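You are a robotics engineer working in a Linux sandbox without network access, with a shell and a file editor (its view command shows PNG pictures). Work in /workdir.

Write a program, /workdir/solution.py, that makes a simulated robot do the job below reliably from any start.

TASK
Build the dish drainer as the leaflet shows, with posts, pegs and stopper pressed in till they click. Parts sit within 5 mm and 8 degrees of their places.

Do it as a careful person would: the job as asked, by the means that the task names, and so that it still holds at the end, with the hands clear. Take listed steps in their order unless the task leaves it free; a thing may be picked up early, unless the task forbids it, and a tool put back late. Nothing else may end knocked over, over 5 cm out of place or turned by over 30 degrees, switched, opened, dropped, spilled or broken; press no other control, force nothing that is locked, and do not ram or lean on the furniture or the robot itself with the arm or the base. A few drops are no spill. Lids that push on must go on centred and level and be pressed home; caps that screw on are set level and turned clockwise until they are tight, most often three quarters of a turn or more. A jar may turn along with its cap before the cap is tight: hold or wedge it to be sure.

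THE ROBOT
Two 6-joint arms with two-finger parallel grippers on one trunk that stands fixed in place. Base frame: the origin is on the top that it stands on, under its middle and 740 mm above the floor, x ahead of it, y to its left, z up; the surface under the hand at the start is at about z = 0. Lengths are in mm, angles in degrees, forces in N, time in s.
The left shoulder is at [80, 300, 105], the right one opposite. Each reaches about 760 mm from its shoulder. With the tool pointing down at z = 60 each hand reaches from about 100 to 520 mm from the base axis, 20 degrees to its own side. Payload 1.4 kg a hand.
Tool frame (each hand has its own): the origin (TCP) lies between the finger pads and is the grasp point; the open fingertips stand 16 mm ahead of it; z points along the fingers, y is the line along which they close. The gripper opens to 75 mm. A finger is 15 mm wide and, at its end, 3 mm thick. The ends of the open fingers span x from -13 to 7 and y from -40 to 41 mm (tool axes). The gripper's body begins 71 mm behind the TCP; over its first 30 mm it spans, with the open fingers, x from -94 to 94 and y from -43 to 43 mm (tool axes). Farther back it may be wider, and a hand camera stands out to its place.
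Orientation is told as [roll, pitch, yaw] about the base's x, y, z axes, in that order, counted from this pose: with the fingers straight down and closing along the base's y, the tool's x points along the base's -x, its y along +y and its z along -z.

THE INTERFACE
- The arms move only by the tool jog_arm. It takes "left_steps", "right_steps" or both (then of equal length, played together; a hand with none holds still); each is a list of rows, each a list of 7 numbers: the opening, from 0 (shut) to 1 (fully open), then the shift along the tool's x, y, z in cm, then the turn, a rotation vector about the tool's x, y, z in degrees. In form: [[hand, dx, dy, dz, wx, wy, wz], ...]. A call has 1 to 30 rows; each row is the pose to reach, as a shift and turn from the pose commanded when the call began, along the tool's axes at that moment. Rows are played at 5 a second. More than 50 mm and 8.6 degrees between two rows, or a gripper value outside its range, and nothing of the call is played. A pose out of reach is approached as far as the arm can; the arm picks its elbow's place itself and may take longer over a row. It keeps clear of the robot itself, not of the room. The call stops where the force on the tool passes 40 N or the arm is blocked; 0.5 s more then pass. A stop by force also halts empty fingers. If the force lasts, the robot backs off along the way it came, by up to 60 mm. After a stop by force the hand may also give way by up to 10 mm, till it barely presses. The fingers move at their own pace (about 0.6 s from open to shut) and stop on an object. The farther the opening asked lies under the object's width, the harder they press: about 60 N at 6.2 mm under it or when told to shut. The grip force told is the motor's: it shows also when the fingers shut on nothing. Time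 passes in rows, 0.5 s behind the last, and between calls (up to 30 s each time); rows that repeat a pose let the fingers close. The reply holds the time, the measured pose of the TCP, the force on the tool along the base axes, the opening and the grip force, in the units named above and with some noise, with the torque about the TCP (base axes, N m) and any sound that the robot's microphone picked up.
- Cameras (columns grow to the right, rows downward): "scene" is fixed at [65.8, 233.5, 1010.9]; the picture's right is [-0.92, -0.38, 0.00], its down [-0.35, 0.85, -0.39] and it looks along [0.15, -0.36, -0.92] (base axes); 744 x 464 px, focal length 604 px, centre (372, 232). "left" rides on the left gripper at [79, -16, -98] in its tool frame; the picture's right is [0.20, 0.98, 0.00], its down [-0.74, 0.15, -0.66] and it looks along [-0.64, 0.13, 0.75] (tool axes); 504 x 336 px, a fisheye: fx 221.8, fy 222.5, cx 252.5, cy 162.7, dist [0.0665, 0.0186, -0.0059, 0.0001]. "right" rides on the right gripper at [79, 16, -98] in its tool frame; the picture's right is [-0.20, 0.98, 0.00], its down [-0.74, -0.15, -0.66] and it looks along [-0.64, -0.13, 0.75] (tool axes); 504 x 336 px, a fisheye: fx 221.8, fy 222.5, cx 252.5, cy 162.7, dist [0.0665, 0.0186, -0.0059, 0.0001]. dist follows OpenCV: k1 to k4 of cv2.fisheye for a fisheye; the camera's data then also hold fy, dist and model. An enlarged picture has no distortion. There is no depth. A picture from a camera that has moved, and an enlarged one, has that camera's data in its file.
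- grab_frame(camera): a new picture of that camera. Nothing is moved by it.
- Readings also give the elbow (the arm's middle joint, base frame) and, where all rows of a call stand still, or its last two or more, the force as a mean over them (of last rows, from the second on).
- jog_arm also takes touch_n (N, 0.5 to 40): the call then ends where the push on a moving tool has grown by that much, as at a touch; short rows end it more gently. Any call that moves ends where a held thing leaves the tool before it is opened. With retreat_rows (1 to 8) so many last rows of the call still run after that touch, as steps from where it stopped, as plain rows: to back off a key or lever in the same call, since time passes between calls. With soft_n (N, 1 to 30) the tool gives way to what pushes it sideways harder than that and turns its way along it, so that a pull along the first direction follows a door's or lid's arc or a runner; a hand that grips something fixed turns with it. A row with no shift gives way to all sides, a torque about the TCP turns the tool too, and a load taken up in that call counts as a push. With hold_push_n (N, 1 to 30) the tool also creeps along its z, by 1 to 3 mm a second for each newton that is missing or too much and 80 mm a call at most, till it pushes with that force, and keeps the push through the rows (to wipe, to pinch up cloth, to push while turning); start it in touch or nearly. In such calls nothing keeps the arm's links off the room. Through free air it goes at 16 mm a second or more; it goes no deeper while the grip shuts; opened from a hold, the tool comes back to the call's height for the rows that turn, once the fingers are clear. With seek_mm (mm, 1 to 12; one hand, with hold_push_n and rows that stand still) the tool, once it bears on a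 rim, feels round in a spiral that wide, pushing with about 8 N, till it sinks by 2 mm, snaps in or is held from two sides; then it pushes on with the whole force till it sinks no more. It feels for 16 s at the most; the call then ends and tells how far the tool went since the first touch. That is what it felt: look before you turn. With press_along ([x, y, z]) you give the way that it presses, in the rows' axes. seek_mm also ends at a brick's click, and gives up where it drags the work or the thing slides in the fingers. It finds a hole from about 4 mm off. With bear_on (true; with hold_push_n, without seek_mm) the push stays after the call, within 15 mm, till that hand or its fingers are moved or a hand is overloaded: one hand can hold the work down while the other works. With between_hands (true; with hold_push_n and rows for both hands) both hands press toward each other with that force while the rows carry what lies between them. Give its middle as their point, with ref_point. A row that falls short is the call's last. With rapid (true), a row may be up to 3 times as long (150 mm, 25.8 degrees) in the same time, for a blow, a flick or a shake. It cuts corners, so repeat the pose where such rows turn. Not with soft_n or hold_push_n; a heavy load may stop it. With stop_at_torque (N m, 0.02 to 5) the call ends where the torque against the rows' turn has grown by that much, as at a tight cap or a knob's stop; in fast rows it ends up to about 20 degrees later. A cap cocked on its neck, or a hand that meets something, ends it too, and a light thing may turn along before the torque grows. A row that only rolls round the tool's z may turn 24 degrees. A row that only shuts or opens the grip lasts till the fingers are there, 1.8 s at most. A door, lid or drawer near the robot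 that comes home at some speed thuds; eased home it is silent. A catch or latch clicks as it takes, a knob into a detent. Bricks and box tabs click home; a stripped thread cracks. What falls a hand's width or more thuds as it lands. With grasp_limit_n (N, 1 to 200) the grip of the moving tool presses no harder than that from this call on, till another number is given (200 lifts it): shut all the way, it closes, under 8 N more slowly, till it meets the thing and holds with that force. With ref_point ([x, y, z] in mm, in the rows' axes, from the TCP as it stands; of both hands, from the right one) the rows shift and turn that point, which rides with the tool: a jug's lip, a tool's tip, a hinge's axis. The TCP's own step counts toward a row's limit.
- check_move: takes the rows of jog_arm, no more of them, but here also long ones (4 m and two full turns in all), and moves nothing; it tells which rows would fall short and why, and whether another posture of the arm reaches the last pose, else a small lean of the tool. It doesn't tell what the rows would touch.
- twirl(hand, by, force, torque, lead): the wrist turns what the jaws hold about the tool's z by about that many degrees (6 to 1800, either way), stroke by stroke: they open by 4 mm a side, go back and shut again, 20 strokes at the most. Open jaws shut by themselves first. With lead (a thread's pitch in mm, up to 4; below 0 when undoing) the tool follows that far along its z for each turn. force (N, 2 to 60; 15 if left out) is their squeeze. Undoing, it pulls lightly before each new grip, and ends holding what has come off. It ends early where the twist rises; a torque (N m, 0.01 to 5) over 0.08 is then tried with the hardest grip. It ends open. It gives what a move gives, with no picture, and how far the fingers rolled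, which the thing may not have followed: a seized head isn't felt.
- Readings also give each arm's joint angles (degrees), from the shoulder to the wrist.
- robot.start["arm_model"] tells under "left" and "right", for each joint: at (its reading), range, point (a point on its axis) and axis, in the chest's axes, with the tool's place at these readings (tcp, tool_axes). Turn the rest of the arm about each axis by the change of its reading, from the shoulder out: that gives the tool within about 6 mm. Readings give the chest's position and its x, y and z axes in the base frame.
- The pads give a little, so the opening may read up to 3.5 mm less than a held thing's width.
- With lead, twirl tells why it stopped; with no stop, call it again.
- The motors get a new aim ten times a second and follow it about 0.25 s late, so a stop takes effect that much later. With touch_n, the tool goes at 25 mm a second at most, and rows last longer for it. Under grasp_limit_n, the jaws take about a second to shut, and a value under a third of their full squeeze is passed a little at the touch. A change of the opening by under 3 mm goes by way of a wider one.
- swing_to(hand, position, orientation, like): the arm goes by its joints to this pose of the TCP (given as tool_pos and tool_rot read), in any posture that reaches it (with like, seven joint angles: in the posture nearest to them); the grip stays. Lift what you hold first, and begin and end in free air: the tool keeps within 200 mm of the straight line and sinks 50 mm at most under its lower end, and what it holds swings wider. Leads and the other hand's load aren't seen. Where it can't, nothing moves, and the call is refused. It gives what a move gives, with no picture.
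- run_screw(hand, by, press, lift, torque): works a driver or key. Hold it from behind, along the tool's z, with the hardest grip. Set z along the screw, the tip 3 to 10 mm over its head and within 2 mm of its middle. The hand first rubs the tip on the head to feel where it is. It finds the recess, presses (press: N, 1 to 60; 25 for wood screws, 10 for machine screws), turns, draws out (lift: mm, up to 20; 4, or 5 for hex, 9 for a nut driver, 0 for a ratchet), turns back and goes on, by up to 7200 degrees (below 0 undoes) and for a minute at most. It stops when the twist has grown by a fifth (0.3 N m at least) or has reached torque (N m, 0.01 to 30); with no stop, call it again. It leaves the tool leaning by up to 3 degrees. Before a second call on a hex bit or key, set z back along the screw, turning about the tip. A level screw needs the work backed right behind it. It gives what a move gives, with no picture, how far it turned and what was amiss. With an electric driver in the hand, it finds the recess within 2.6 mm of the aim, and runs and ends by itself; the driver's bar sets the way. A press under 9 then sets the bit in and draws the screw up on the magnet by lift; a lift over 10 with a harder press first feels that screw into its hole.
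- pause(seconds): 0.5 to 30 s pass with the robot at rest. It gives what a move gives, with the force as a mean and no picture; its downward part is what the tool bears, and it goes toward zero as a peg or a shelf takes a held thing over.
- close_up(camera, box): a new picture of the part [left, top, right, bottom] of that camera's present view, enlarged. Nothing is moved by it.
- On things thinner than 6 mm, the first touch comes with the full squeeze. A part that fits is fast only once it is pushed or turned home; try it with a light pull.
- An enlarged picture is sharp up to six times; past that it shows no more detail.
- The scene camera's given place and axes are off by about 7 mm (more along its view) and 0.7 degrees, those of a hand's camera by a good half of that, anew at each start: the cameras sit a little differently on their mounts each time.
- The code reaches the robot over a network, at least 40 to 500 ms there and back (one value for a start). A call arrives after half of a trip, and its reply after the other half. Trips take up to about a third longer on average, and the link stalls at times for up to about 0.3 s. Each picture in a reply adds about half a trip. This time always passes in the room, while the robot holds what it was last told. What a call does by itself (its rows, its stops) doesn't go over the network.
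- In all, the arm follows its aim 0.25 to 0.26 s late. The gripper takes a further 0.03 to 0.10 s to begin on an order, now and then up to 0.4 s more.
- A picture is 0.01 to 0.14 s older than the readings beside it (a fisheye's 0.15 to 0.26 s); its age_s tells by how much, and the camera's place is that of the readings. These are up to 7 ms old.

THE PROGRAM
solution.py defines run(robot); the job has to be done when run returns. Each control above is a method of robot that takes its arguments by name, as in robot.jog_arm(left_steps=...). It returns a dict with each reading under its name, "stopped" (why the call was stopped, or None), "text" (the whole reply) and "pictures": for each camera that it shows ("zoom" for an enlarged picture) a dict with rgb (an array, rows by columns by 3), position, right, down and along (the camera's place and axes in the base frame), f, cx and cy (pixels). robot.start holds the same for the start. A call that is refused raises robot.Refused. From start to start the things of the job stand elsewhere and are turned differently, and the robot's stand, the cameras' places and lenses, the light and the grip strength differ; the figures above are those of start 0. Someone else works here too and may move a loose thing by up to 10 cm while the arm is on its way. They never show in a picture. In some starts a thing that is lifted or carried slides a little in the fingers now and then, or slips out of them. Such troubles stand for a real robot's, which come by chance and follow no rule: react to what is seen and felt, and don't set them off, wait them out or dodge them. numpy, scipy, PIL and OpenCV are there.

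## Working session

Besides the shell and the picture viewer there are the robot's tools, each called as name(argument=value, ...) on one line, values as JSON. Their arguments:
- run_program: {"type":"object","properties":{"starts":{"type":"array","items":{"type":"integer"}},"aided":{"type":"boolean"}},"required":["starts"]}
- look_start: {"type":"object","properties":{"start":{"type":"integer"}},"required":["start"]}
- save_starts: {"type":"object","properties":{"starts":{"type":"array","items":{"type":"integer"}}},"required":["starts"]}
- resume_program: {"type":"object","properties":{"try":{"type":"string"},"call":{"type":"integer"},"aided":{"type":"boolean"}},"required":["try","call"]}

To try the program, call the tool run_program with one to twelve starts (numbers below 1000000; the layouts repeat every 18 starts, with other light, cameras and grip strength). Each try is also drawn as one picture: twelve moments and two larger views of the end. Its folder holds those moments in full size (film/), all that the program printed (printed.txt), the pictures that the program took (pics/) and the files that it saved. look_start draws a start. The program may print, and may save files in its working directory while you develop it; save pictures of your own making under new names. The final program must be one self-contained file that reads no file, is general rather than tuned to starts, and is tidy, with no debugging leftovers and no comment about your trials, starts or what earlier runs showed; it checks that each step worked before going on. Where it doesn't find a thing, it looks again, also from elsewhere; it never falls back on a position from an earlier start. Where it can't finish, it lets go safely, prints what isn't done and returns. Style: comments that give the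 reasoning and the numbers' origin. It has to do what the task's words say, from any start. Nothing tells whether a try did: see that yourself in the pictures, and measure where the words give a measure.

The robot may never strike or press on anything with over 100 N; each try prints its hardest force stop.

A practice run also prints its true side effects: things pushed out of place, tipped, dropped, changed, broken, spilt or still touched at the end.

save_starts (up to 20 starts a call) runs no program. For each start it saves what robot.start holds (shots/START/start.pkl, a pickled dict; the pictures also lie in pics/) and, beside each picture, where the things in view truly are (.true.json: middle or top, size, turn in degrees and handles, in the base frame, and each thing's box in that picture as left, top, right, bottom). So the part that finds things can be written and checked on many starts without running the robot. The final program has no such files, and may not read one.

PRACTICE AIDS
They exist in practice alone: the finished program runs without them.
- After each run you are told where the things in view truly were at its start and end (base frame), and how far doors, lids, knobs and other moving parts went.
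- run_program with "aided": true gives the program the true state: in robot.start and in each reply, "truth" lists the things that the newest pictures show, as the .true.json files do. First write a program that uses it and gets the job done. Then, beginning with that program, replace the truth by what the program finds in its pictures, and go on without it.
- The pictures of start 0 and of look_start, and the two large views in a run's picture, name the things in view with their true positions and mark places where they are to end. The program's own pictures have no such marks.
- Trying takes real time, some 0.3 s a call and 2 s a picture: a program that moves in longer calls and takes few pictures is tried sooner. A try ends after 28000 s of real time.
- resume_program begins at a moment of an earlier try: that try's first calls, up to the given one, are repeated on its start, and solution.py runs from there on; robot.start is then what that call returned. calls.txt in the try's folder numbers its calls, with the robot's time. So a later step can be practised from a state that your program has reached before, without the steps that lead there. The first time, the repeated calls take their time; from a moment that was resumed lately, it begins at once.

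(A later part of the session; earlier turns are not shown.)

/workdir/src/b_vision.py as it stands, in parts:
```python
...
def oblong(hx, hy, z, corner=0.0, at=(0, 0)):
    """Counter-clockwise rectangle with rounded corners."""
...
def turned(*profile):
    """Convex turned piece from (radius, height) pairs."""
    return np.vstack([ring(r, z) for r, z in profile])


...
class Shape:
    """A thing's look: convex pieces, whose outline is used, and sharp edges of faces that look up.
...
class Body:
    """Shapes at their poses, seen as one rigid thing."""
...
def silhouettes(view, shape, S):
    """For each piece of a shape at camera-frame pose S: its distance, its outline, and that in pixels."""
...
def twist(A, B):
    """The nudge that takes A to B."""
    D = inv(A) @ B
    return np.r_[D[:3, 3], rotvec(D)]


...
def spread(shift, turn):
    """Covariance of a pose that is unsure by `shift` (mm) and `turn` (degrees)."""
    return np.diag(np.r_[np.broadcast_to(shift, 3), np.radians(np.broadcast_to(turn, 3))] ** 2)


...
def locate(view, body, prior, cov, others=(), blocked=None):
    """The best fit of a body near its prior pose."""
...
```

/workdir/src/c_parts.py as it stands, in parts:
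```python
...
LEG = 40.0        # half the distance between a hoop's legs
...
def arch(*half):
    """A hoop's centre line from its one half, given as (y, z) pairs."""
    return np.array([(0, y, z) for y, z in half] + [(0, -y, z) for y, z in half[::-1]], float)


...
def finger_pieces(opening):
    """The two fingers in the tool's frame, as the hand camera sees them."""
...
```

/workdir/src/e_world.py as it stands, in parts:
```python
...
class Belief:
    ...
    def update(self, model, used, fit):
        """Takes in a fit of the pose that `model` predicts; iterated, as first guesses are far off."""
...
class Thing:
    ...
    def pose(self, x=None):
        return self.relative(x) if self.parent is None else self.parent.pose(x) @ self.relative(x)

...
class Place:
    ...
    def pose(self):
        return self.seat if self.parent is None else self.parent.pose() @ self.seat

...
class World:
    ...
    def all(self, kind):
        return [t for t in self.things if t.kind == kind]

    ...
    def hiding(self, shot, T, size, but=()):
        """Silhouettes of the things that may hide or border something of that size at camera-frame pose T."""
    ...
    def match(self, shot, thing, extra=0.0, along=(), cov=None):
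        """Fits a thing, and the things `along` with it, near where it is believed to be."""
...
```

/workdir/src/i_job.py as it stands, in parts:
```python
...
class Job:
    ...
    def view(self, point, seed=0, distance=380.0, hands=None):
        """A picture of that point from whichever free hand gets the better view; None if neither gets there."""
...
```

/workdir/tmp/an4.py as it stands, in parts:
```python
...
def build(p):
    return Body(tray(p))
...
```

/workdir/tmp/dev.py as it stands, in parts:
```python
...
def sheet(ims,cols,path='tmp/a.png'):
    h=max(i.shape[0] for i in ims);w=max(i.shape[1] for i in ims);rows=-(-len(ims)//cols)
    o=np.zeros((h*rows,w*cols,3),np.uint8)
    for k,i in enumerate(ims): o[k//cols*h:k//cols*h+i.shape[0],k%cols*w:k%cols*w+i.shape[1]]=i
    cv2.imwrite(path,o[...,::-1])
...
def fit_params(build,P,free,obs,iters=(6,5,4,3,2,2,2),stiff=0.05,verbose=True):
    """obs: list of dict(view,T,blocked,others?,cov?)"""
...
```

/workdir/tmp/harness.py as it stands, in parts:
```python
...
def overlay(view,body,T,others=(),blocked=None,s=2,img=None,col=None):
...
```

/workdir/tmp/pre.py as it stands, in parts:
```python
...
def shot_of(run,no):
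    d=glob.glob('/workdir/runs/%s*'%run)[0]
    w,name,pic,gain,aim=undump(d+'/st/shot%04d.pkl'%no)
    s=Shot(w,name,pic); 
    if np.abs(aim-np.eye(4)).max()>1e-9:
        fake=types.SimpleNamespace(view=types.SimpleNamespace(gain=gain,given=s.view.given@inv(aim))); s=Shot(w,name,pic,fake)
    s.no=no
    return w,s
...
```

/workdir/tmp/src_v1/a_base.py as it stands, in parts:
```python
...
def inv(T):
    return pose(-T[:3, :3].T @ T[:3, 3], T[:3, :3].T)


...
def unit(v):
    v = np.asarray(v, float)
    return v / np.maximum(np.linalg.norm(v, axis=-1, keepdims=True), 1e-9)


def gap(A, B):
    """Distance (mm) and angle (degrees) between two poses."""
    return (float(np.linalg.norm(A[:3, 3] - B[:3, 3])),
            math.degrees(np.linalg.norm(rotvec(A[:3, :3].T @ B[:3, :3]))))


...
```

View /workdir/tmp/a.png

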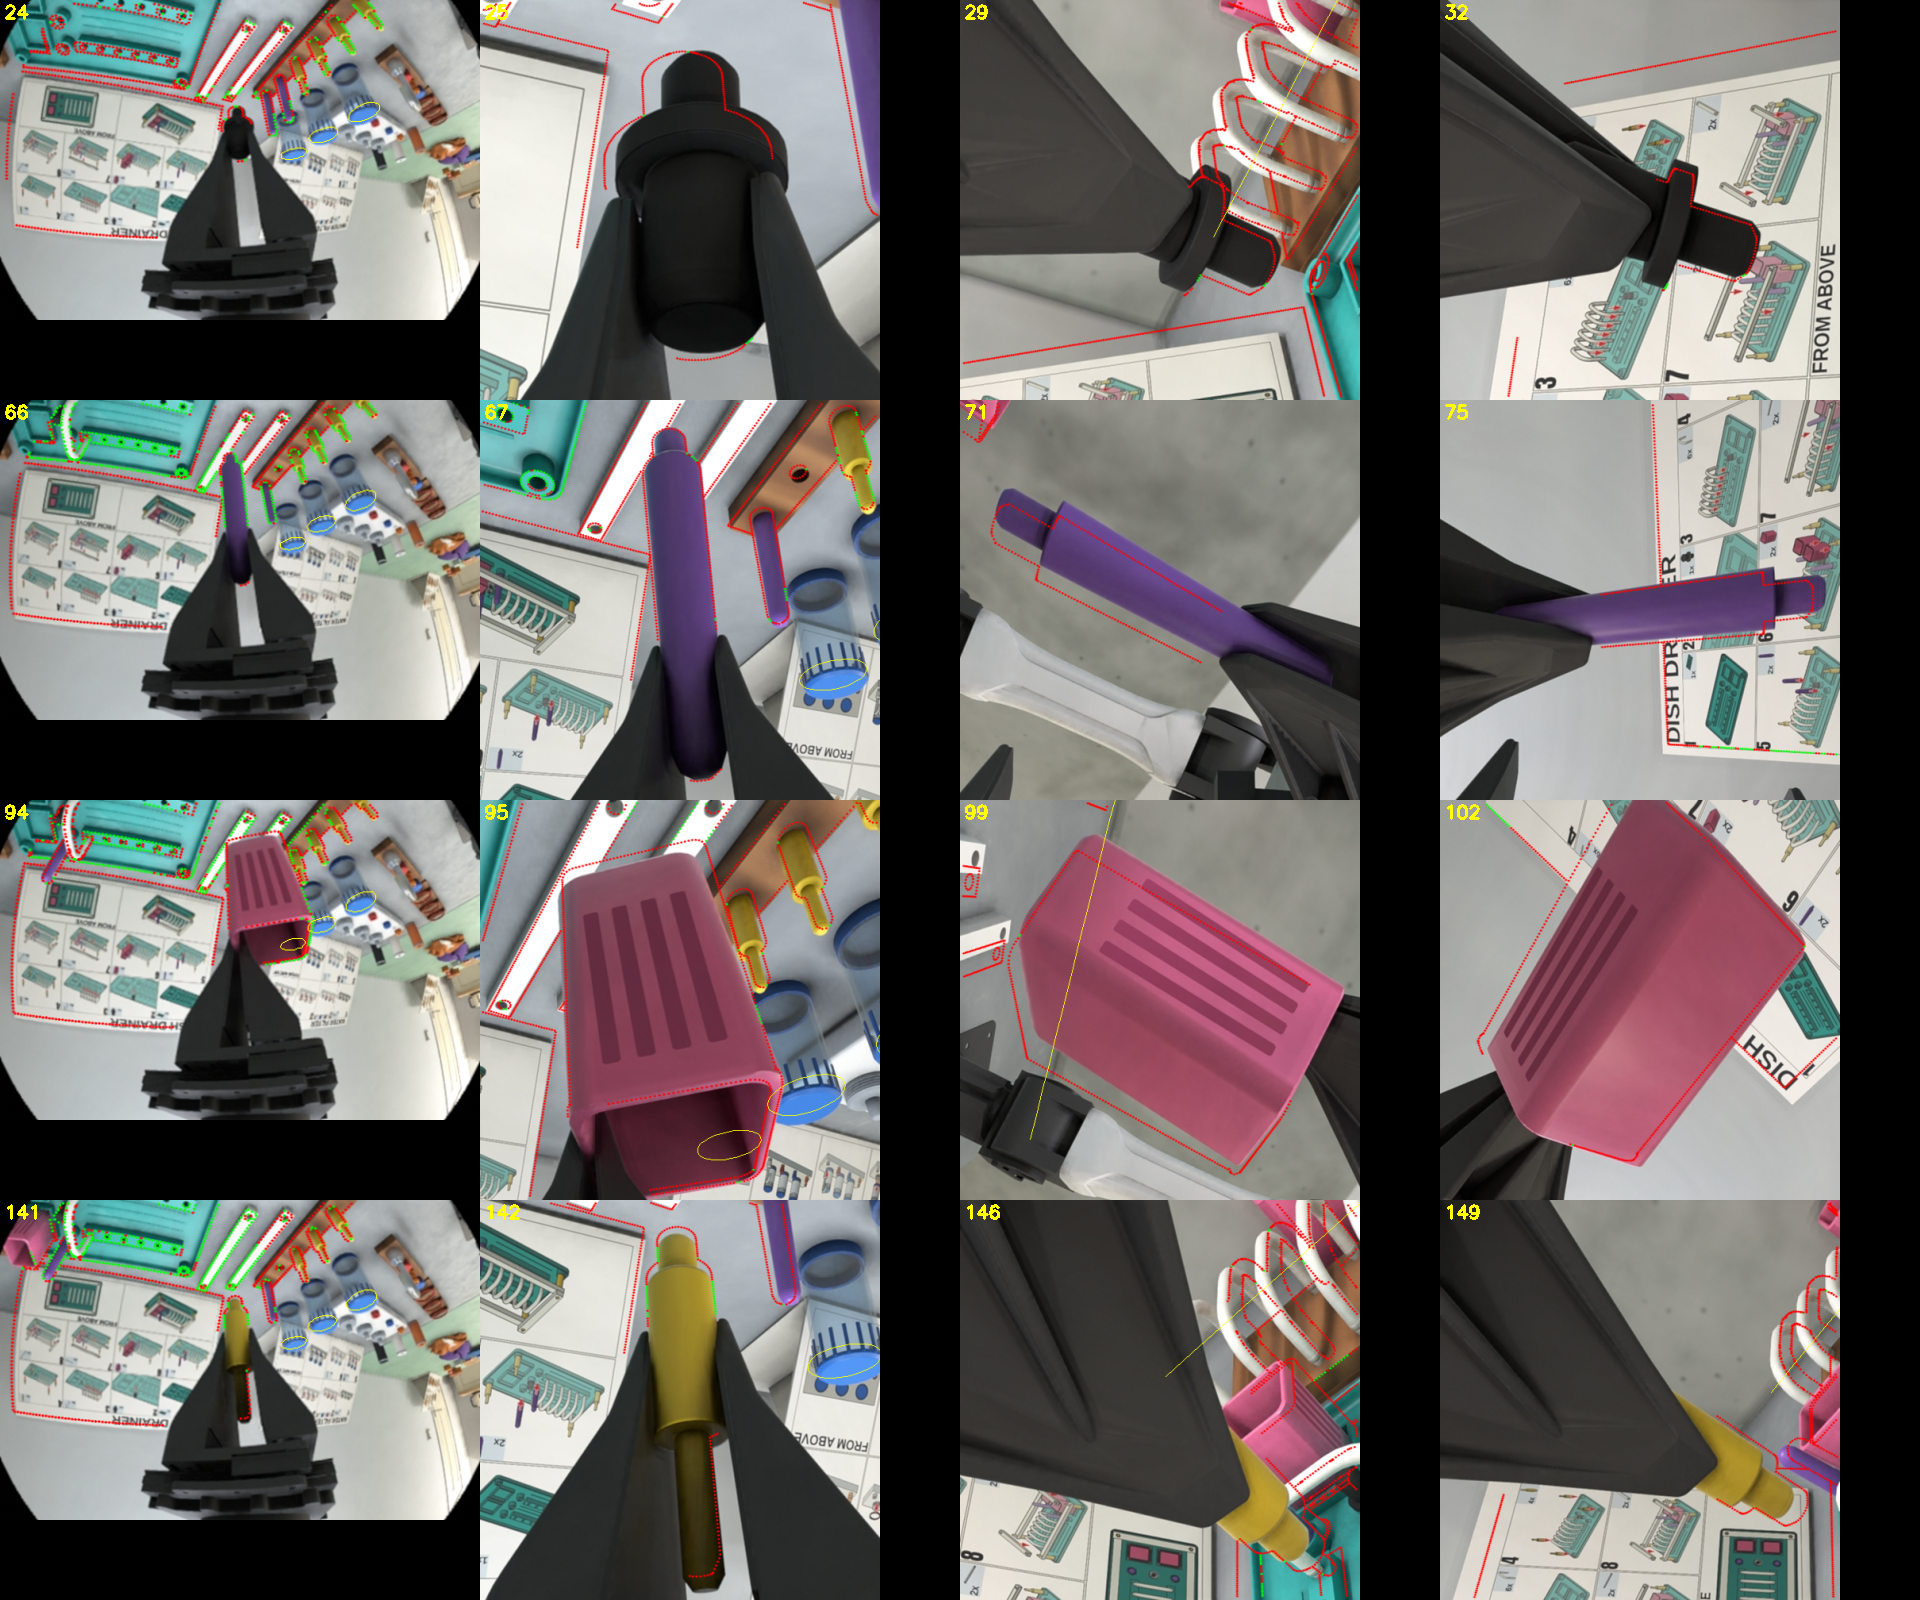

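```bash
cd /workdir; cat > tmp/f1.py <<'E'
exec(open('/workdir/tmp/pre.py').read())
def get(nos,build,P,run='017'):
    obs=[]
    for no in nos:
        w,s=shot_of(run,no); part=[a.held for a in w.arms.values() if a.held][0]
        T=inv(s.pose())@part.pose()
        cov=spread(4,(3,3,0.001 if part.kind!='cup' else 3))
        blocked=s.blocked
        if s.arm.held is None:   # side view: mask the holder's fingers tightly
            arm=part.parent; m=np.zeros(blocked.shape,np.uint8)
            for _,_,uv in silhouettes(s.view,Shape('black',finger_pieces(arm.opening)),inv(s.pose())@arm.pose()):
                cv2.fillPoly(m,[uv],1,shift=4); cv2.polylines(m,[uv],True,1,int(s.view.f[0]/22),shift=4)
            blocked=m>0
        f=locate(s.view,build(P),T,cov,(),blocked)
        print(no,f.share,f.count,twist(T,f.T)*[1,1,1,57,57,57])
        obs.append(dict(view=s.view,T=f.T,blocked=blocked,cov=cov,prior=T))
    return obs
def pics(obs,B): return [overlay(o['view'],B,o['T'],(),o['blocked'],1) for o in obs]
plug=lambda P: turned((P['r0'],0),(P['rp'],P['c']),(P['rp'],P['L']))
ims=[]
b=lambda P: Body(Shape('yellow',[plug(P),turned((8,P['L']),(8,P['S'])),turned((P['rn'],P['S']),(P['rn'],P['T']-P['tc']),(P['rt'],P['T']))]))
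P=dict(r0=3.5,rp=5,c=1.5,L=14,S=54,rn=4.1,T=85,tc=3,rt=2.5)
obs=get((142,146,149),b,P); P=fit_params(b,P,list(P),obs,stiff=0.3); ims+=pics(obs,b(P))
b=lambda P: Body(Shape('purple',[plug(P),turned((P['r1'],P['L']),(P['r2'],99.5),(6,103),(2.8,P['T']))]))
P=dict(r0=3.5,rp=5,c=1.5,L=14,r1=8.5,r2=7.1,T=105.8)
obs=get((67,71,75),b,P); P=fit_params(b,P,[k for k in P if k!='rp'],obs,stiff=0.3); ims+=pics(obs,b(P))
b=lambda P: Body(Shape('black',[plug(P),turned((P['rf'],P['L']),(P['rf'],P['F'])),turned((P['rk'],P['F']),(P['rk'],P['T']-2),(P['rt'],P['T']))]))
P=dict(r0=3.5,rp=5,c=1.5,L=14,rf=11,F=18,rk=8,T=38,rt=6)
obs=get((25,29,32),b,P); P=fit_params(b,P,[k for k in P if k!='rp'],obs,stiff=0.3); ims+=pics(obs,b(P))
b=lambda P: Body(Shape('pink',[np.vstack([oblong(P['a0']-P['ch'],P['b0']-P['ch'],0,P['c0']-P['ch']),oblong(P['a0'],P['b0'],P['h'],P['c0']),oblong(P['a1'],P['b1'],79,P['c1']),oblong(P['a1']-1,P['b1']-1,80,P['c1']-1)])]))
P=dict(a0=20.5,b0=24.5,c0=5,ch=1,h=2,a1=23,b1=27,c1=5)
obs=get((95,99,102),b,P); P=fit_params(b,P,list(P),obs,stiff=0.3); ims+=pics(obs,b(P))
sheet(ims,3)
E
python3 tmp/f1.py
```

```text
142 0.6462585034013606 95 [ 0.06 -0.25  2.11 -0.57  1.33  0.  ]
146 0.9620253164556962 76 [ 0.64 -3.07  2.62  0.46 -0.44  0.  ]
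149 0.9887640449438202 88 [ 0.72 -2.98  2.71  0.05 -0.32  0.  ]
6 [0.89 0.3 ] 0.3662415690004249
5 [0.88 0.19] 0.21959684607407898
4 [0.9  0.18] 0.18339579068712242
3 [0.91 0.16] 0.04493090575901168
2 [0.92 0.16] 0.05241727190631891
2 [0.94 0.15] 0.03157591306167229
2 [0.93 0.16] 0.07877653476785966
r0=3.79(0.28) rp=4.92(0.05) c=1.79(0.33) L=14.01(0.35) S=54.00(1.83) rn=3.46(0.73) T=84.90(0.76) tc=3.00(1.83) rt=2.50(1.80)
67 0.5529411764705883 94 [ 0.93  0.45 -0.98  0.37  0.96  0.  ]
71 0.9722222222222222 175 [ 0.02 -4.4  -0.77  0.05 -0.92 -0.  ]
75 0.9044943820224719 161 [-1.3  -0.39 -3.48  1.01  1.61 -0.  ]
6 [0.85 0.21] 0.24886324370562946
5 [0.85 0.16] 0.1457780821463606
4 [0.86 0.14] 0.018894106437611243
3 [0.86 0.13] 0.03675367843340405
2 [0.85 0.12] 0.010314962553261173
2 [0.85 0.12] 0.003889803471229355
2 [0.85 0.12] 0.003036902652642547
r0=3.75(0.26) c=1.88(0.30) L=14.17(0.17) r1=8.52(0.07) r2=6.91(0.15) T=105.80(1.83)
25 0.8762886597938144 170 [ 4.44  1.71 -3.83  3.46  2.3  -0.  ]
29 0.8432835820895522 113 [-1.42 -0.85 -1.22  3.42 -0.61 -0.  ]
32 0.8 116 [-0.65 -0.61 -0.63  0.31  1.19  0.  ]
6 [0.84 0.57] 0.6274170466767124
5 [0.99 0.18] 0.11049298964176384
4 [0.99 0.13] 0.039018438244748245
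3 [0.99 0.11] 0.02257915284873315
2 [0.99 0.09] 0.013599647088464197
2 [0.99 0.09] 0.013984004844713335
2 [0.99 0.09] 0.011265519145627503
r0=3.82(0.16) c=1.89(0.19) L=14.03(0.16) rf=10.48(0.08) F=18.03(0.19) rk=7.18(0.11) T=37.90(0.41) rt=5.93(0.47)
95 0.723404255319149 204 [ 2.3   1.51  0.33  0.1  -1.94  0.13]
99 0.8576388888888888 247 [ 5.49  3.51  0.41  0.07 -2.9   4.73]
102 0.7785714285714286 218 [ 0.23  4.11 -1.2  -0.2  -1.14 -6.72]
6 [0.78 0.51] 2.09263359632508
5 [0.88 0.37] 0.25399954684092924
4 [0.91 0.28] 0.2152205805738193
3 [0.9  0.25] 0.1627961371596435
2 [0.92 0.2 ] 0.1960162620223093
2 [0.92 0.19] 0.09835090321108514
2 [0.92 0.19] 0.050428496600562506
a0=20.52(0.16) b0=24.73(0.19) c0=6.96(0.48) ch=1.86(0.28) h=2.57(0.28) a1=23.17(0.13) b1=26.85(0.34) c1=6.77(0.72)
```

View /workdir/tmp/a.png

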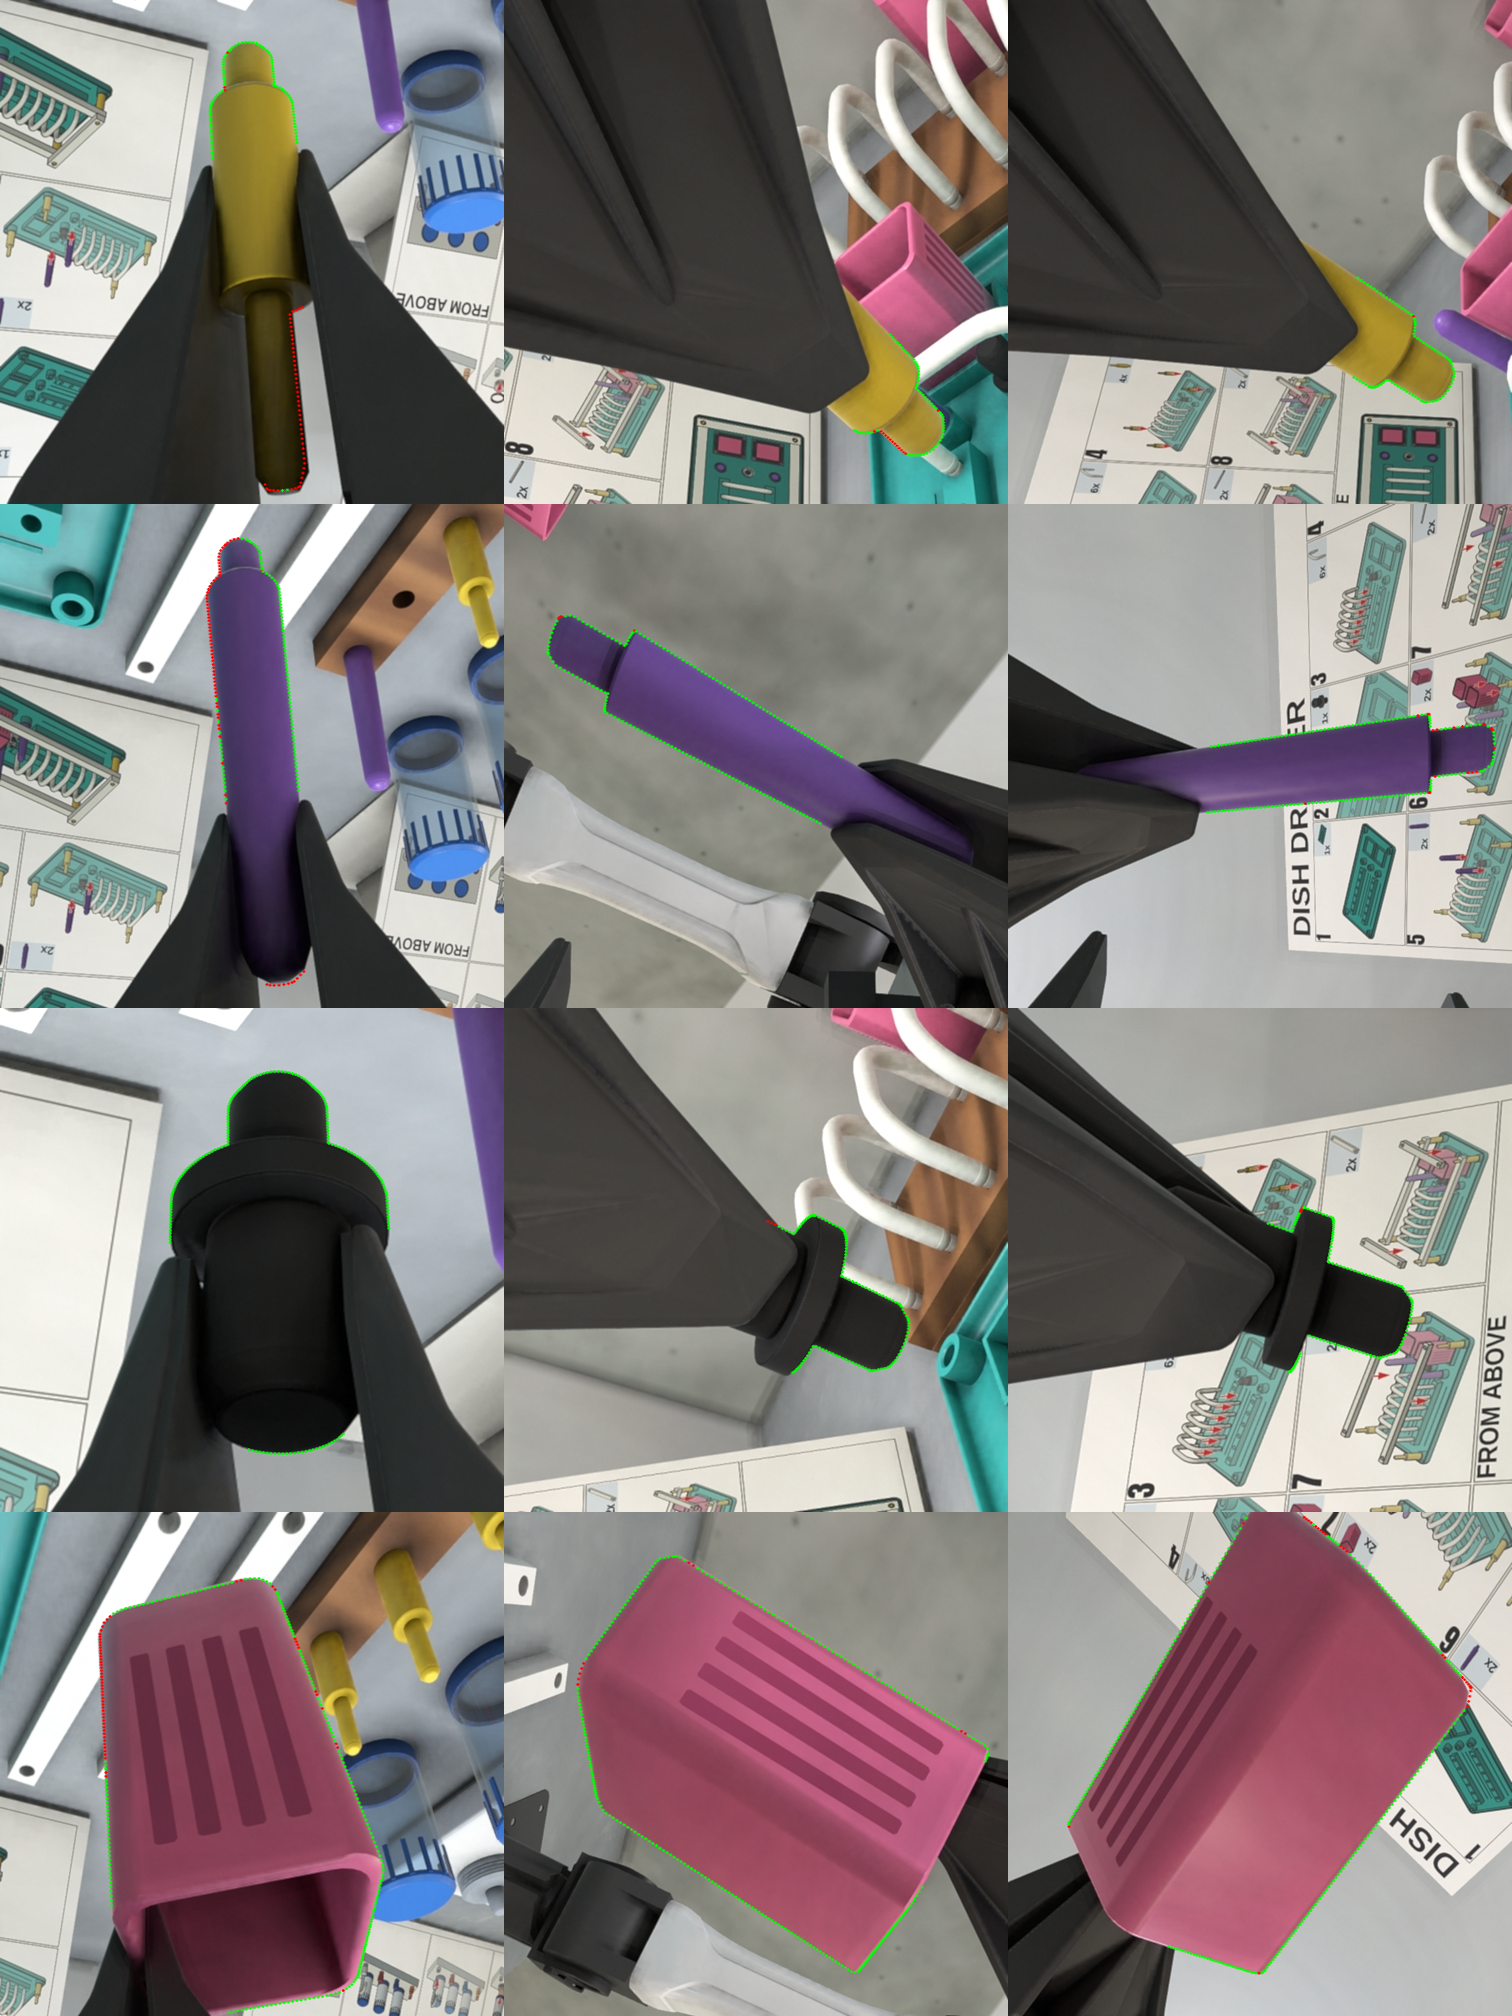

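```bash
cd /workdir; grep -E "see (left|right) hoop|PLAN|seated|pushed|sought| in \[" runs/016_start0/log.txt | cut -c1-170 | head -90
```

```text
[13 39] PLAN stopper right 0.5 [ 0.  0. 33.] [ 0.17  0.   -0.98] [268.65  79.45   0.  ]
[24 73]  pushed [[-1.1, -0.7, -0.6]] [-2.1 -1.  19.4] True
[24 73]  in [[-1.1, -0.7, -0.6]] [-2.1 -1.  19.4] True
[28 82]  seated [-2.49  0.68  4.44  0.23 -2.66  0.  ]
[29 84] PLAN hoop right 0.7 [ 0.  0. 77.] [ 0.    0.17 -0.98] [ 305.91 -385.76    5.05]
[31 93]   see right hoop 0.91 95 [-0.24 -0.21  0.11  0.02  0.26  0.06] [ 305.86 -386.82    5.3 ] True
[37 114]   see right hoop 0.89 73 [ 1.85  2.22 -0.34  0.85 -1.31 -0.3 ] [ 406.17 -126.97   34.68] True
[39 121]   see right hoop 0.89 71 [ 0.02  0.26 -0.42  0.02 -0.    0.07] [ 406.58 -124.02   23.74] True
[40 127]  pushed [[0.3, 0.2, -0.8], [0.5, 0.2, -1.1]] [3.9 1.  9.7] False
[40 127]  in [[0.3, 0.2, -0.8], [0.5, 0.2, -1.1]] [3.9 1.  9.7] True
[44 134]   see right hoop 0.97 96 [ 0.24  0.23  0.09 -0.04 -0.16  0.15] [ 407.02 -124.79    4.94] True
[44 135]  seated [ 0.18  0.16  0.06 -0.04 -0.16  0.14]
[45 137] PLAN hoop right 2.0 [ 0.  0. 77.] [ 0.    0.17 -0.98] [ 341.69 -381.44    5.14]
[47 145]   see right hoop 0.91 96 [-0.25 -0.15  0.1  -0.04  0.23  0.01] [ 341.91 -381.42    5.2 ] True
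[53 167]   see right hoop 0.87 72 [ 0.51  2.28 -0.54  0.87 -0.39 -0.27] [406.12 -99.37  34.86] True
[55 173]   see right hoop 0.83 67 [ 0.1   0.29 -0.42  0.   -0.04  0.03] [409.77 -96.75  24.89] True
[57 179]   see right hoop 0.85 68 [ 0.06  0.23 -0.25 -0.01 -0.02  0.03] [409.23 -97.25  24.48] True
[58 184]  pushed [[0.5, -1.2, 15.5], [0.5, -1.2, 15.4]] [0.6 0.3 4.7] False
[58 184]  in [[0.5, -1.2, 15.5], [0.5, -1.2, 15.4]] [0.6 0.3 4.7] False
[59 185]   see right hoop 0.88 70 [ 0.04  0.18 -0.22  0.01 -0.01  0.01] [407.51 -97.76  20.09] True
[62 193]   see right hoop 0.86 69 [-0.07  0.27 -0.29  0.06  0.1   0.06] [408.77 -96.49  35.54] True
[64 200]   see right hoop 0.84 70 [ 0.11  0.12 -0.23  0.01 -0.04 -0.02] [408.54 -97.06  21.98] True
[65 205]  pushed [[1.0, -0.9, 14.5], [1.0, -0.9, 14.3]] [3.7 1.1 8.6] False
[66 226]  in [[1.9, 3.7, -0.7], [1.2, 3.7, -1.3]] [-4.8 -1.4 -1.4] True
[70 234]   see right hoop 0.95 94 [ 0.21  0.54  0.19 -0.17 -0.34 -0.22] [408.86 -98.6    5.19] True
[70 235]  seated [ 0.15  0.39  0.13 -0.15 -0.33 -0.21]
[71 238] PLAN hoop right 2.5 [ 0.  0. 77.] [ 0.    0.34 -0.94] [ 377.69 -376.15    5.02]
[73 245]   see right hoop 0.88 100 [-0.17 -0.1   0.09  0.02  0.13 -0.04] [ 377.81 -376.02    5.02] True
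[79 267]   see right hoop 0.79 71 [ 0.08  2.06 -0.2   0.71 -0.03 -0.39] [411.17 -70.49  33.13] True
[81 275]   see right hoop 0.8 73 [ 0.05  0.37 -0.24 -0.07  0.01 -0.02] [409.74 -71.82  25.  ] True
[82 280]  pushed [[1.6, 0.7, -0.2], [1.4, 0.7, -0.4]] [-1.6 -0.9 10.5] False
[82 280]  in [[1.6, 0.7, -0.2], [1.4, 0.7, -0.4]] [-1.6 -0.9 10.5] True
[86 290]   see right hoop 0.84 92 [ 0.44  0.14  0.17 -0.06 -0.15 -0.16] [409.95 -72.32   5.39] True
[86 290]  seated [ 0.33  0.1   0.11 -0.06 -0.14 -0.15]
[87 293] PLAN hoop right 2.4 [ 0.  0. 77.] [ 0.    0.34 -0.94] [ 413.67 -370.55    4.87]
[89 301]   see right hoop 0.87 96 [-0.09 -0.15  0.14  0.03  0.11 -0.01] [ 413.83 -370.51    4.9 ] True
[95 318]   see right hoop 0.87 67 [ 1.35  1.85  0.17  0.39 -1.03 -0.35] [413.29 -48.16  36.4 ] True
[97 324]   see right hoop 0.87 67 [-0.02  0.24 -0.12 -0.07  0.03  0.05] [410.42 -45.35  26.68] True
[99 329]   see right hoop 0.85 66 [ 0.02  0.09 -0.05 -0.06  0.01 -0.02] [410.59 -45.06  27.31] True
[100 334]  pushed [[0.9, -0.4, 0.6], [0.8, -0.4, 0.1]] [2.7 2.  8.3] False
[100 334]  in [[0.9, -0.4, 0.6], [0.8, -0.4, 0.1]] [2.7 2.  8.3] True
[104 342]   see right hoop 0.86 90 [ 0.36  0.22  0.19 -0.07 -0.08 -0.16] [410.74 -44.9    5.67] True
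[104 343]  seated [ 0.27  0.15  0.12 -0.06 -0.07 -0.15]
[105 345] PLAN hoop right 2.9 [ 0.  0. 77.] [ 0.    0.34 -0.94] [ 449.48 -364.92    4.72]
[107 352]   see right hoop 0.78 85 [-0.26 -0.09  0.07 -0.01  0.25 -0.18] [ 449.35 -364.5     4.69] True
[113 372]   see right hoop 0.9 71 [ 0.84  2.28  0.18  0.61 -0.55 -0.35] [413.65 -20.38  34.59] True
[115 378]   see right hoop 0.85 66 [ 0.08  0.28 -0.28 -0.03 -0.04  0.02] [412.08 -16.81  26.8 ] True
[116 383]  pushed [[1.4, 0.3, 0.2], [1.3, 0.3, 0.0]] [2.1 3.  6.9] False
[116 383]  in [[1.4, 0.3, 0.2], [1.3, 0.3, 0.0]] [2.1 3.  6.9] True
[120 391]   see right hoop 0.9 94 [ 0.35  0.36  0.3  -0.14 -0.09  0.04] [412.18 -18.42   6.08] True
[120 391]  seated [ 0.25  0.25  0.18 -0.13 -0.09  0.04]
[121 394] PLAN hoop right 3.3 [ 0.  0. 77.] [-0.25  0.17 -0.95] [ 485.21 -358.81    4.56]
[123 401]   see right hoop 0.91 113 [-0.08 -0.31 -0.14 -0.03  0.16 -0.07] [ 484.9  -357.83    4.51] True
[129 421]   see right hoop 0.86 69 [ 1.39  2.28 -0.28  0.55 -1.18 -0.33] [413.62   6.95  34.25] True
[131 427]   see right hoop 0.89 71 [ 0.01  0.51 -0.37  0.12 -0.02 -0.05] [413.27   9.61  27.29] True
[133 432]   see right hoop 0.88 71 [-0.07  0.29 -0.28  0.07 -0.    0.08] [413.15   9.62  25.58] True
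[134 436]  pushed [[0.8, -0.1, -0.3], [0.9, -0.1, -1.0]] [1.9 1.2 6.5] False
[134 436]  in [[0.8, -0.1, -0.3], [0.9, -0.1, -1.0]] [1.9 1.2 6.5] True
[138 443]   see right hoop 0.78 83 [-0.16  0.33  0.07 -0.09  0.18  0.13] [412.94   9.07   6.13] True
[138 444]  seated [-0.11  0.21  0.05 -0.08  0.18  0.14]
[139 446] PLAN post right 0.9 [ 0.  0. 44.] [ 0.47  0.   -0.88] [231.68 187.34   6.95]
[154 500]  pushed [[-0.8, -0.2, -2.2]] [-7.2 -0.5 22.3] True
[154 500]  in [[-0.8, -0.2, -2.2]] [-7.2 -0.5 22.3] True
[158 508]  seated [ 0.27 -0.26  0.2  -0.19  0.44 -0.  ]
[159 510] PLAN post right 0.9 [ 0.  0. 44.] [ 0.47  0.   -0.88] [274.26 189.5    7.74]
[170 551]  pushed [[-0.3, -0.7, -2.6]] [-6.3 -1.1 17.1] True
[170 551]  in [[-0.3, -0.7, -2.6]] [-6.3 -1.1 17.1] True
[174 561]  seated [ 0.15 -0.2   0.03 -0.02  0.    0.  ]
[175 563] PLAN post left 0.3 [ 0.  0. 44.] [ 0.34  0.   -0.94] [318.67 193.92   7.54]
[189 619]  pushed [[1.0, 0.1, -3.9]] [-1.2  0.2 21.6] True
[189 619]  in [[1.0, 0.1, -3.9]] [-1.2  0.2 21.6] True
[193 629]  seated [ 0.28 -0.13  0.11  0.29  0.36  0.  ]
[194 632] PLAN post left 0.3 [ 0.  0. 44.] [ 0.34  0.   -0.94] [365.68 196.62   7.13]
[206 679]  pushed [[-0.5, 0.3, -1.0]] [-4.5  3.7 23.2] True
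[206 679]  in [[-0.5, 0.3, -1.0]] [-4.5  3.7 23.2] True
[210 689]  seated [-0.17 -0.51 -0.18  0.31 -0.48  0.  ]
[211 692] PLAN peg right 3.3 [ 0.  0. 68.] [ 0.67  0.   -0.74] [408.7  198.59   6.63]
[226 751]  pushed [[4.2, -0.7, 15.9]] [-7.1 -3.  22.6] False
[226 751]  in [[4.2, -0.7, 15.9]] [-7.1 -3.  22.6] False
[233 780]  pushed [[5.7, -0.5, 16.3]] [-7.1 -3.5 22.3] False
[234 811]  in [[9.0, -2.5, 10.5]] [4.6 2.5 4.4] False
[245 853]  pushed [[6.9, 1.0, 16.5]] [-5.2 -2.3 21.8] False
[246 889]  in [[26.2, 3.2, 4.1]] [-6.3 -2.2  7.4] True
[250 900]  seated [ 0.02 -0.17 -0.09  0.54  0.11 -0.  ]
```

```bash
cd /workdir; cat > tmp/f2.py <<'E'
exec(open('/workdir/tmp/pre.py').read())
def hoop(P,sunk=False):
    H=P['H']; R=P['R']; 
    path=arch((LEG,P['s']),(LEG,42),(P['y1'],54),(P['y2'],63),(P['y3'],69.2),(28.2,P['z4']),(20,P['z5']),(10,H))
    a = np.arange(12)[:, None] * np.pi / 6
    rings = [p + R * (np.cos(a) * [1, 0, 0] + np.sin(a) * np.cross(d, [1, 0, 0])) for p, d in zip(path, unit(np.gradient(path, axis=0)))]
    tips = [turned((P['r0'], P['z0']), (P['rt'], P['z0']+P['c']), (P['rt'], P['s'])) + [0, y, 0] for y in (LEG, -LEG)]
    pieces=[np.vstack(rings[i:i + 2]) for i in range(len(rings) - 1)] + tips
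    if sunk: pieces=[np.maximum(p,[-np.inf,-np.inf,16]) for p in pieces]
    return Body(Shape('white',pieces))
P=dict(H=77.2,R=4.95,s=19,y1=39.8,y2=37.3,y3=32.8,z4=72.9,z5=76.6,r0=2.8,z0=0,rt=4,c=1.5)
obs=[];ims=[]
for run,no in [('016',n) for n in (37,53,79,95,113,129)]:
    w,s=shot_of(run,no); part=[a.held for a in w.arms.values() if a.held][0]
    f=w.match(s,part); T=inv(s.pose())@part.pose()
    obs.append(dict(view=s.view,T=f.T,blocked=s.blocked,others=w.hiding(s,T,100,[part]),cov=spread(3,2),prior=T,key=False))
    ims.append(overlay(s.view,hoop(P),f.T,obs[-1]['others'],s.blocked,5)[0:1300,900:1600])
sheet(ims[:3],3)
E
python3 tmp/f2.py
```

```text
(no output)
```

View /workdir/tmp/a.png

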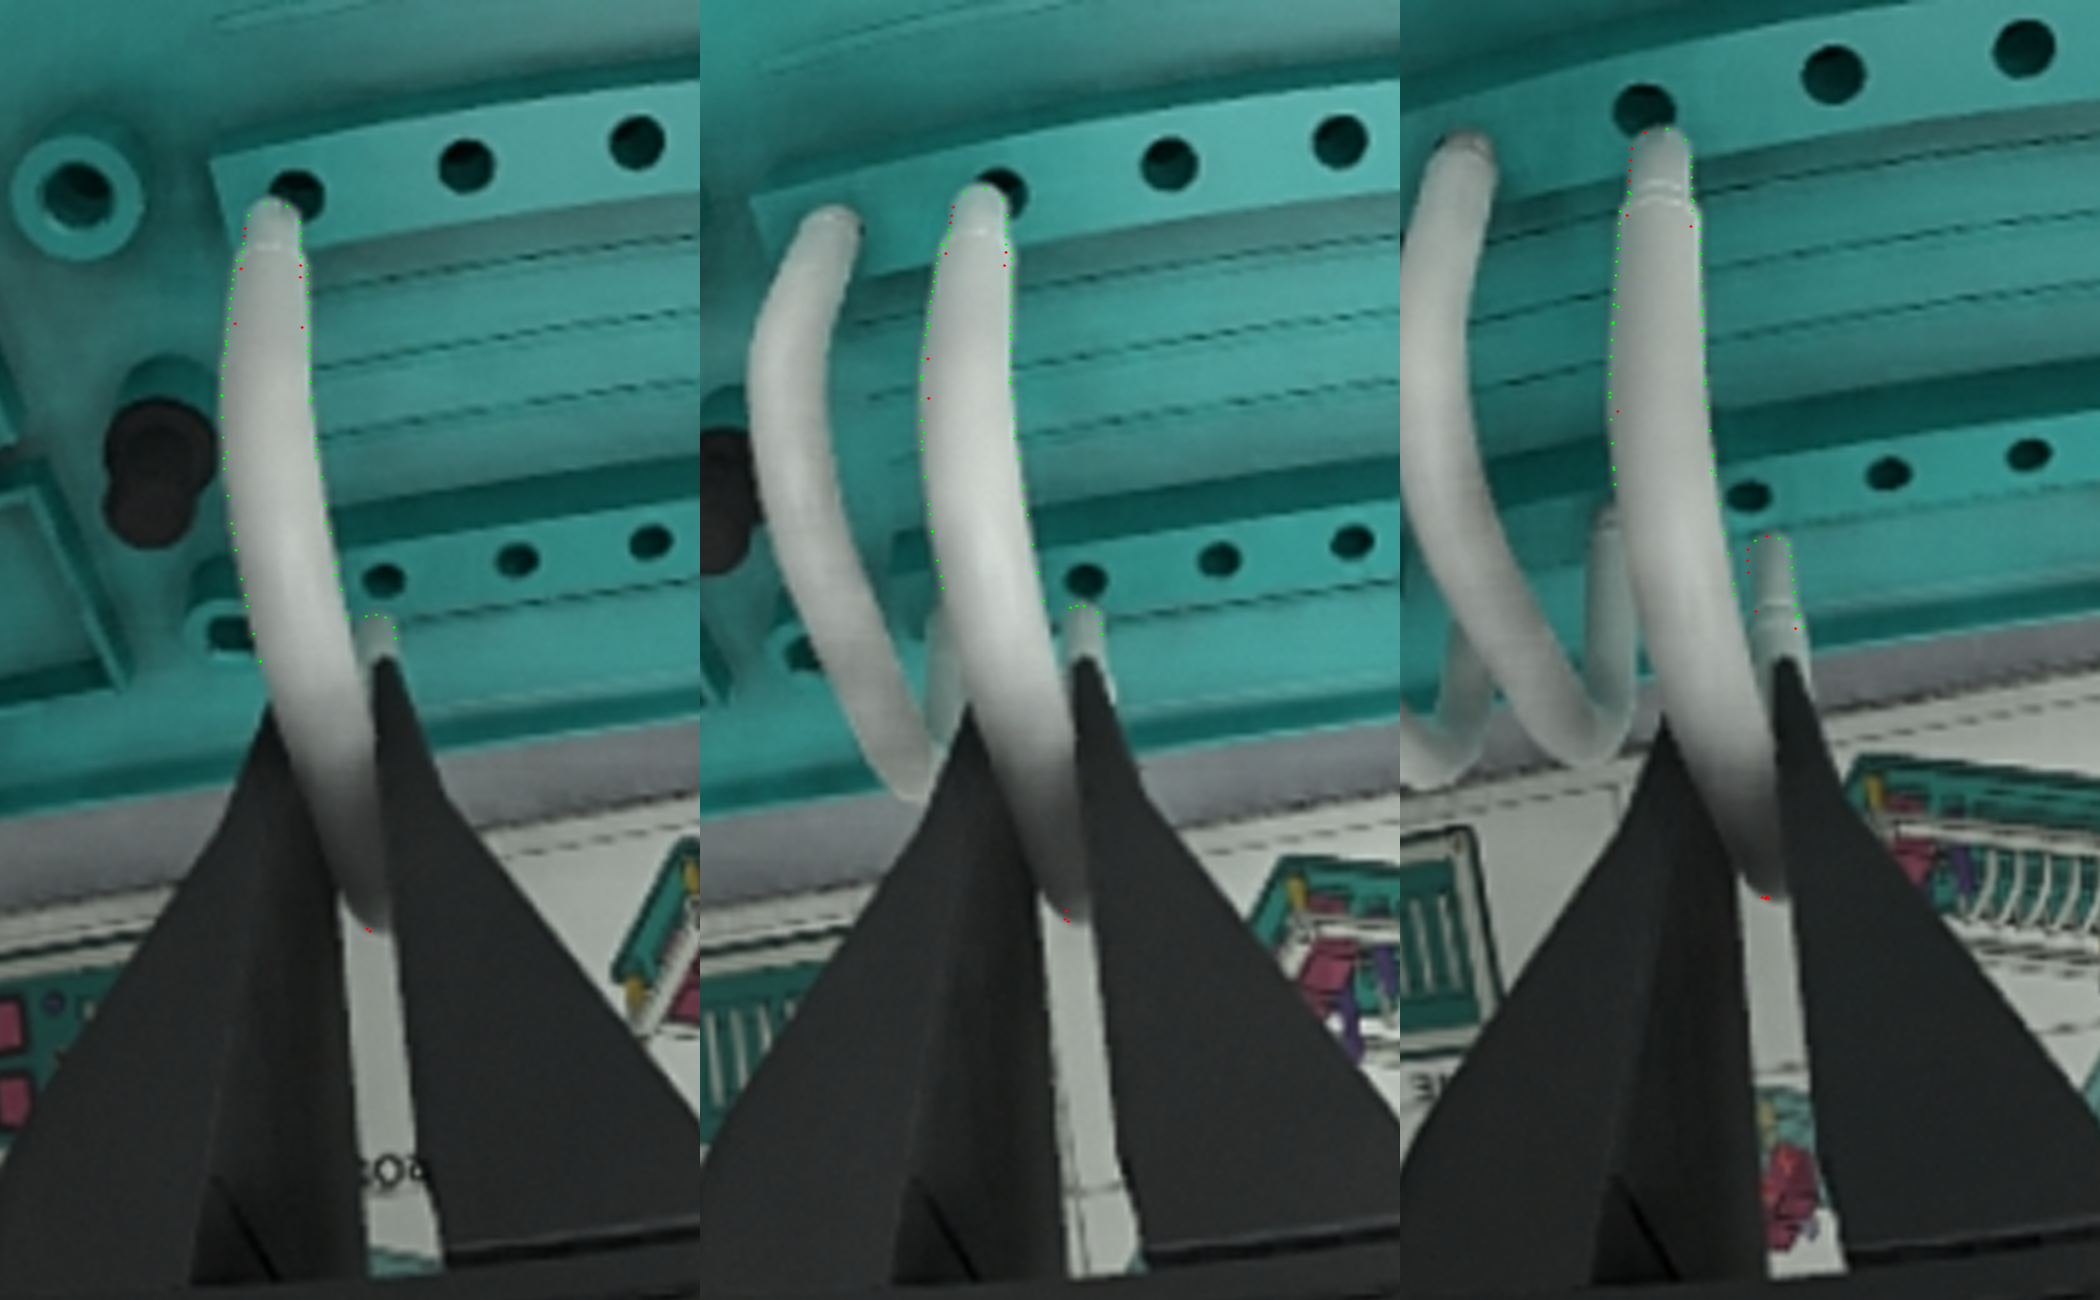

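```bash
cd /workdir; cat >> tmp/f2.py <<'E'
for run,no in [('016',n) for n in (31,44,47,70,73,86,89,104,107,120,123,138)]:
    w,s=shot_of(run,no); 
    part=min(w.all('hoop'),key=lambda t:gap(t.pose(),s.arm.pose())[0])
    f=w.match(s,part); T=inv(s.pose())@part.pose()
    obs.append(dict(view=s.view,T=f.T,blocked=s.blocked,others=w.hiding(s,T,100,[part]),cov=spread((1,1,0.4),(0.3,2,0.5)),prior=T,key=True))
P.update(z0=2,s=16.5,r0=2.6,c=2.5)
for o in obs[:6]: o['cov']=spread((1.5,2,1),1)
P=fit_params(hoop,P,list(P),obs,iters=(3,3,2,2,2,2,2,2),stiff=0.3)
for o in obs[:6]: print(twist(o['prior'],o['T'])*[1,1,1,57,57,57])
E
python3 tmp/f2.py; grep -i -E "hoop|cup|post|peg" runs/016_start0/printed.txt | head
```

```text
3 [0.86 0.4 ] 0.3768906485796497
3 [0.86 0.37] 0.36123620374252585
2 [0.87 0.29] 0.4476299351167238
2 [0.88 0.28] 0.19809937971127478
2 [0.88 0.28] 0.23633522405528723
2 [0.88 0.28] 0.13358555758336513
2 [0.88 0.28] 0.10599887443599514
2 [0.88 0.28] 0.1245679594319182
H=77.94(0.34) R=4.76(0.02) s=17.62(0.37) y1=40.05(0.25) y2=36.97(0.29) y3=33.19(0.22) z4=73.82(0.18) z5=77.21(0.29) r0=3.12(0.35) z0=2.11(0.90) rt=3.60(0.08) c=2.92(1.45)
[ 0.93  0.78  0.11  0.27 -0.86  0.04]
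[-0.25  0.97  0.07  0.34 -0.03 -0.06]
[-0.58  0.78  0.13  0.08  0.29 -0.22]
[ 0.73  0.61  0.11 -0.3  -0.57 -0.28]
[ 0.4   0.83  0.26 -0.59 -0.36 -0.21]
[ 0.43  1.6  -0.1   0.4  -0.73  0.52]
sol.Trouble: the peg could not be mounted
```

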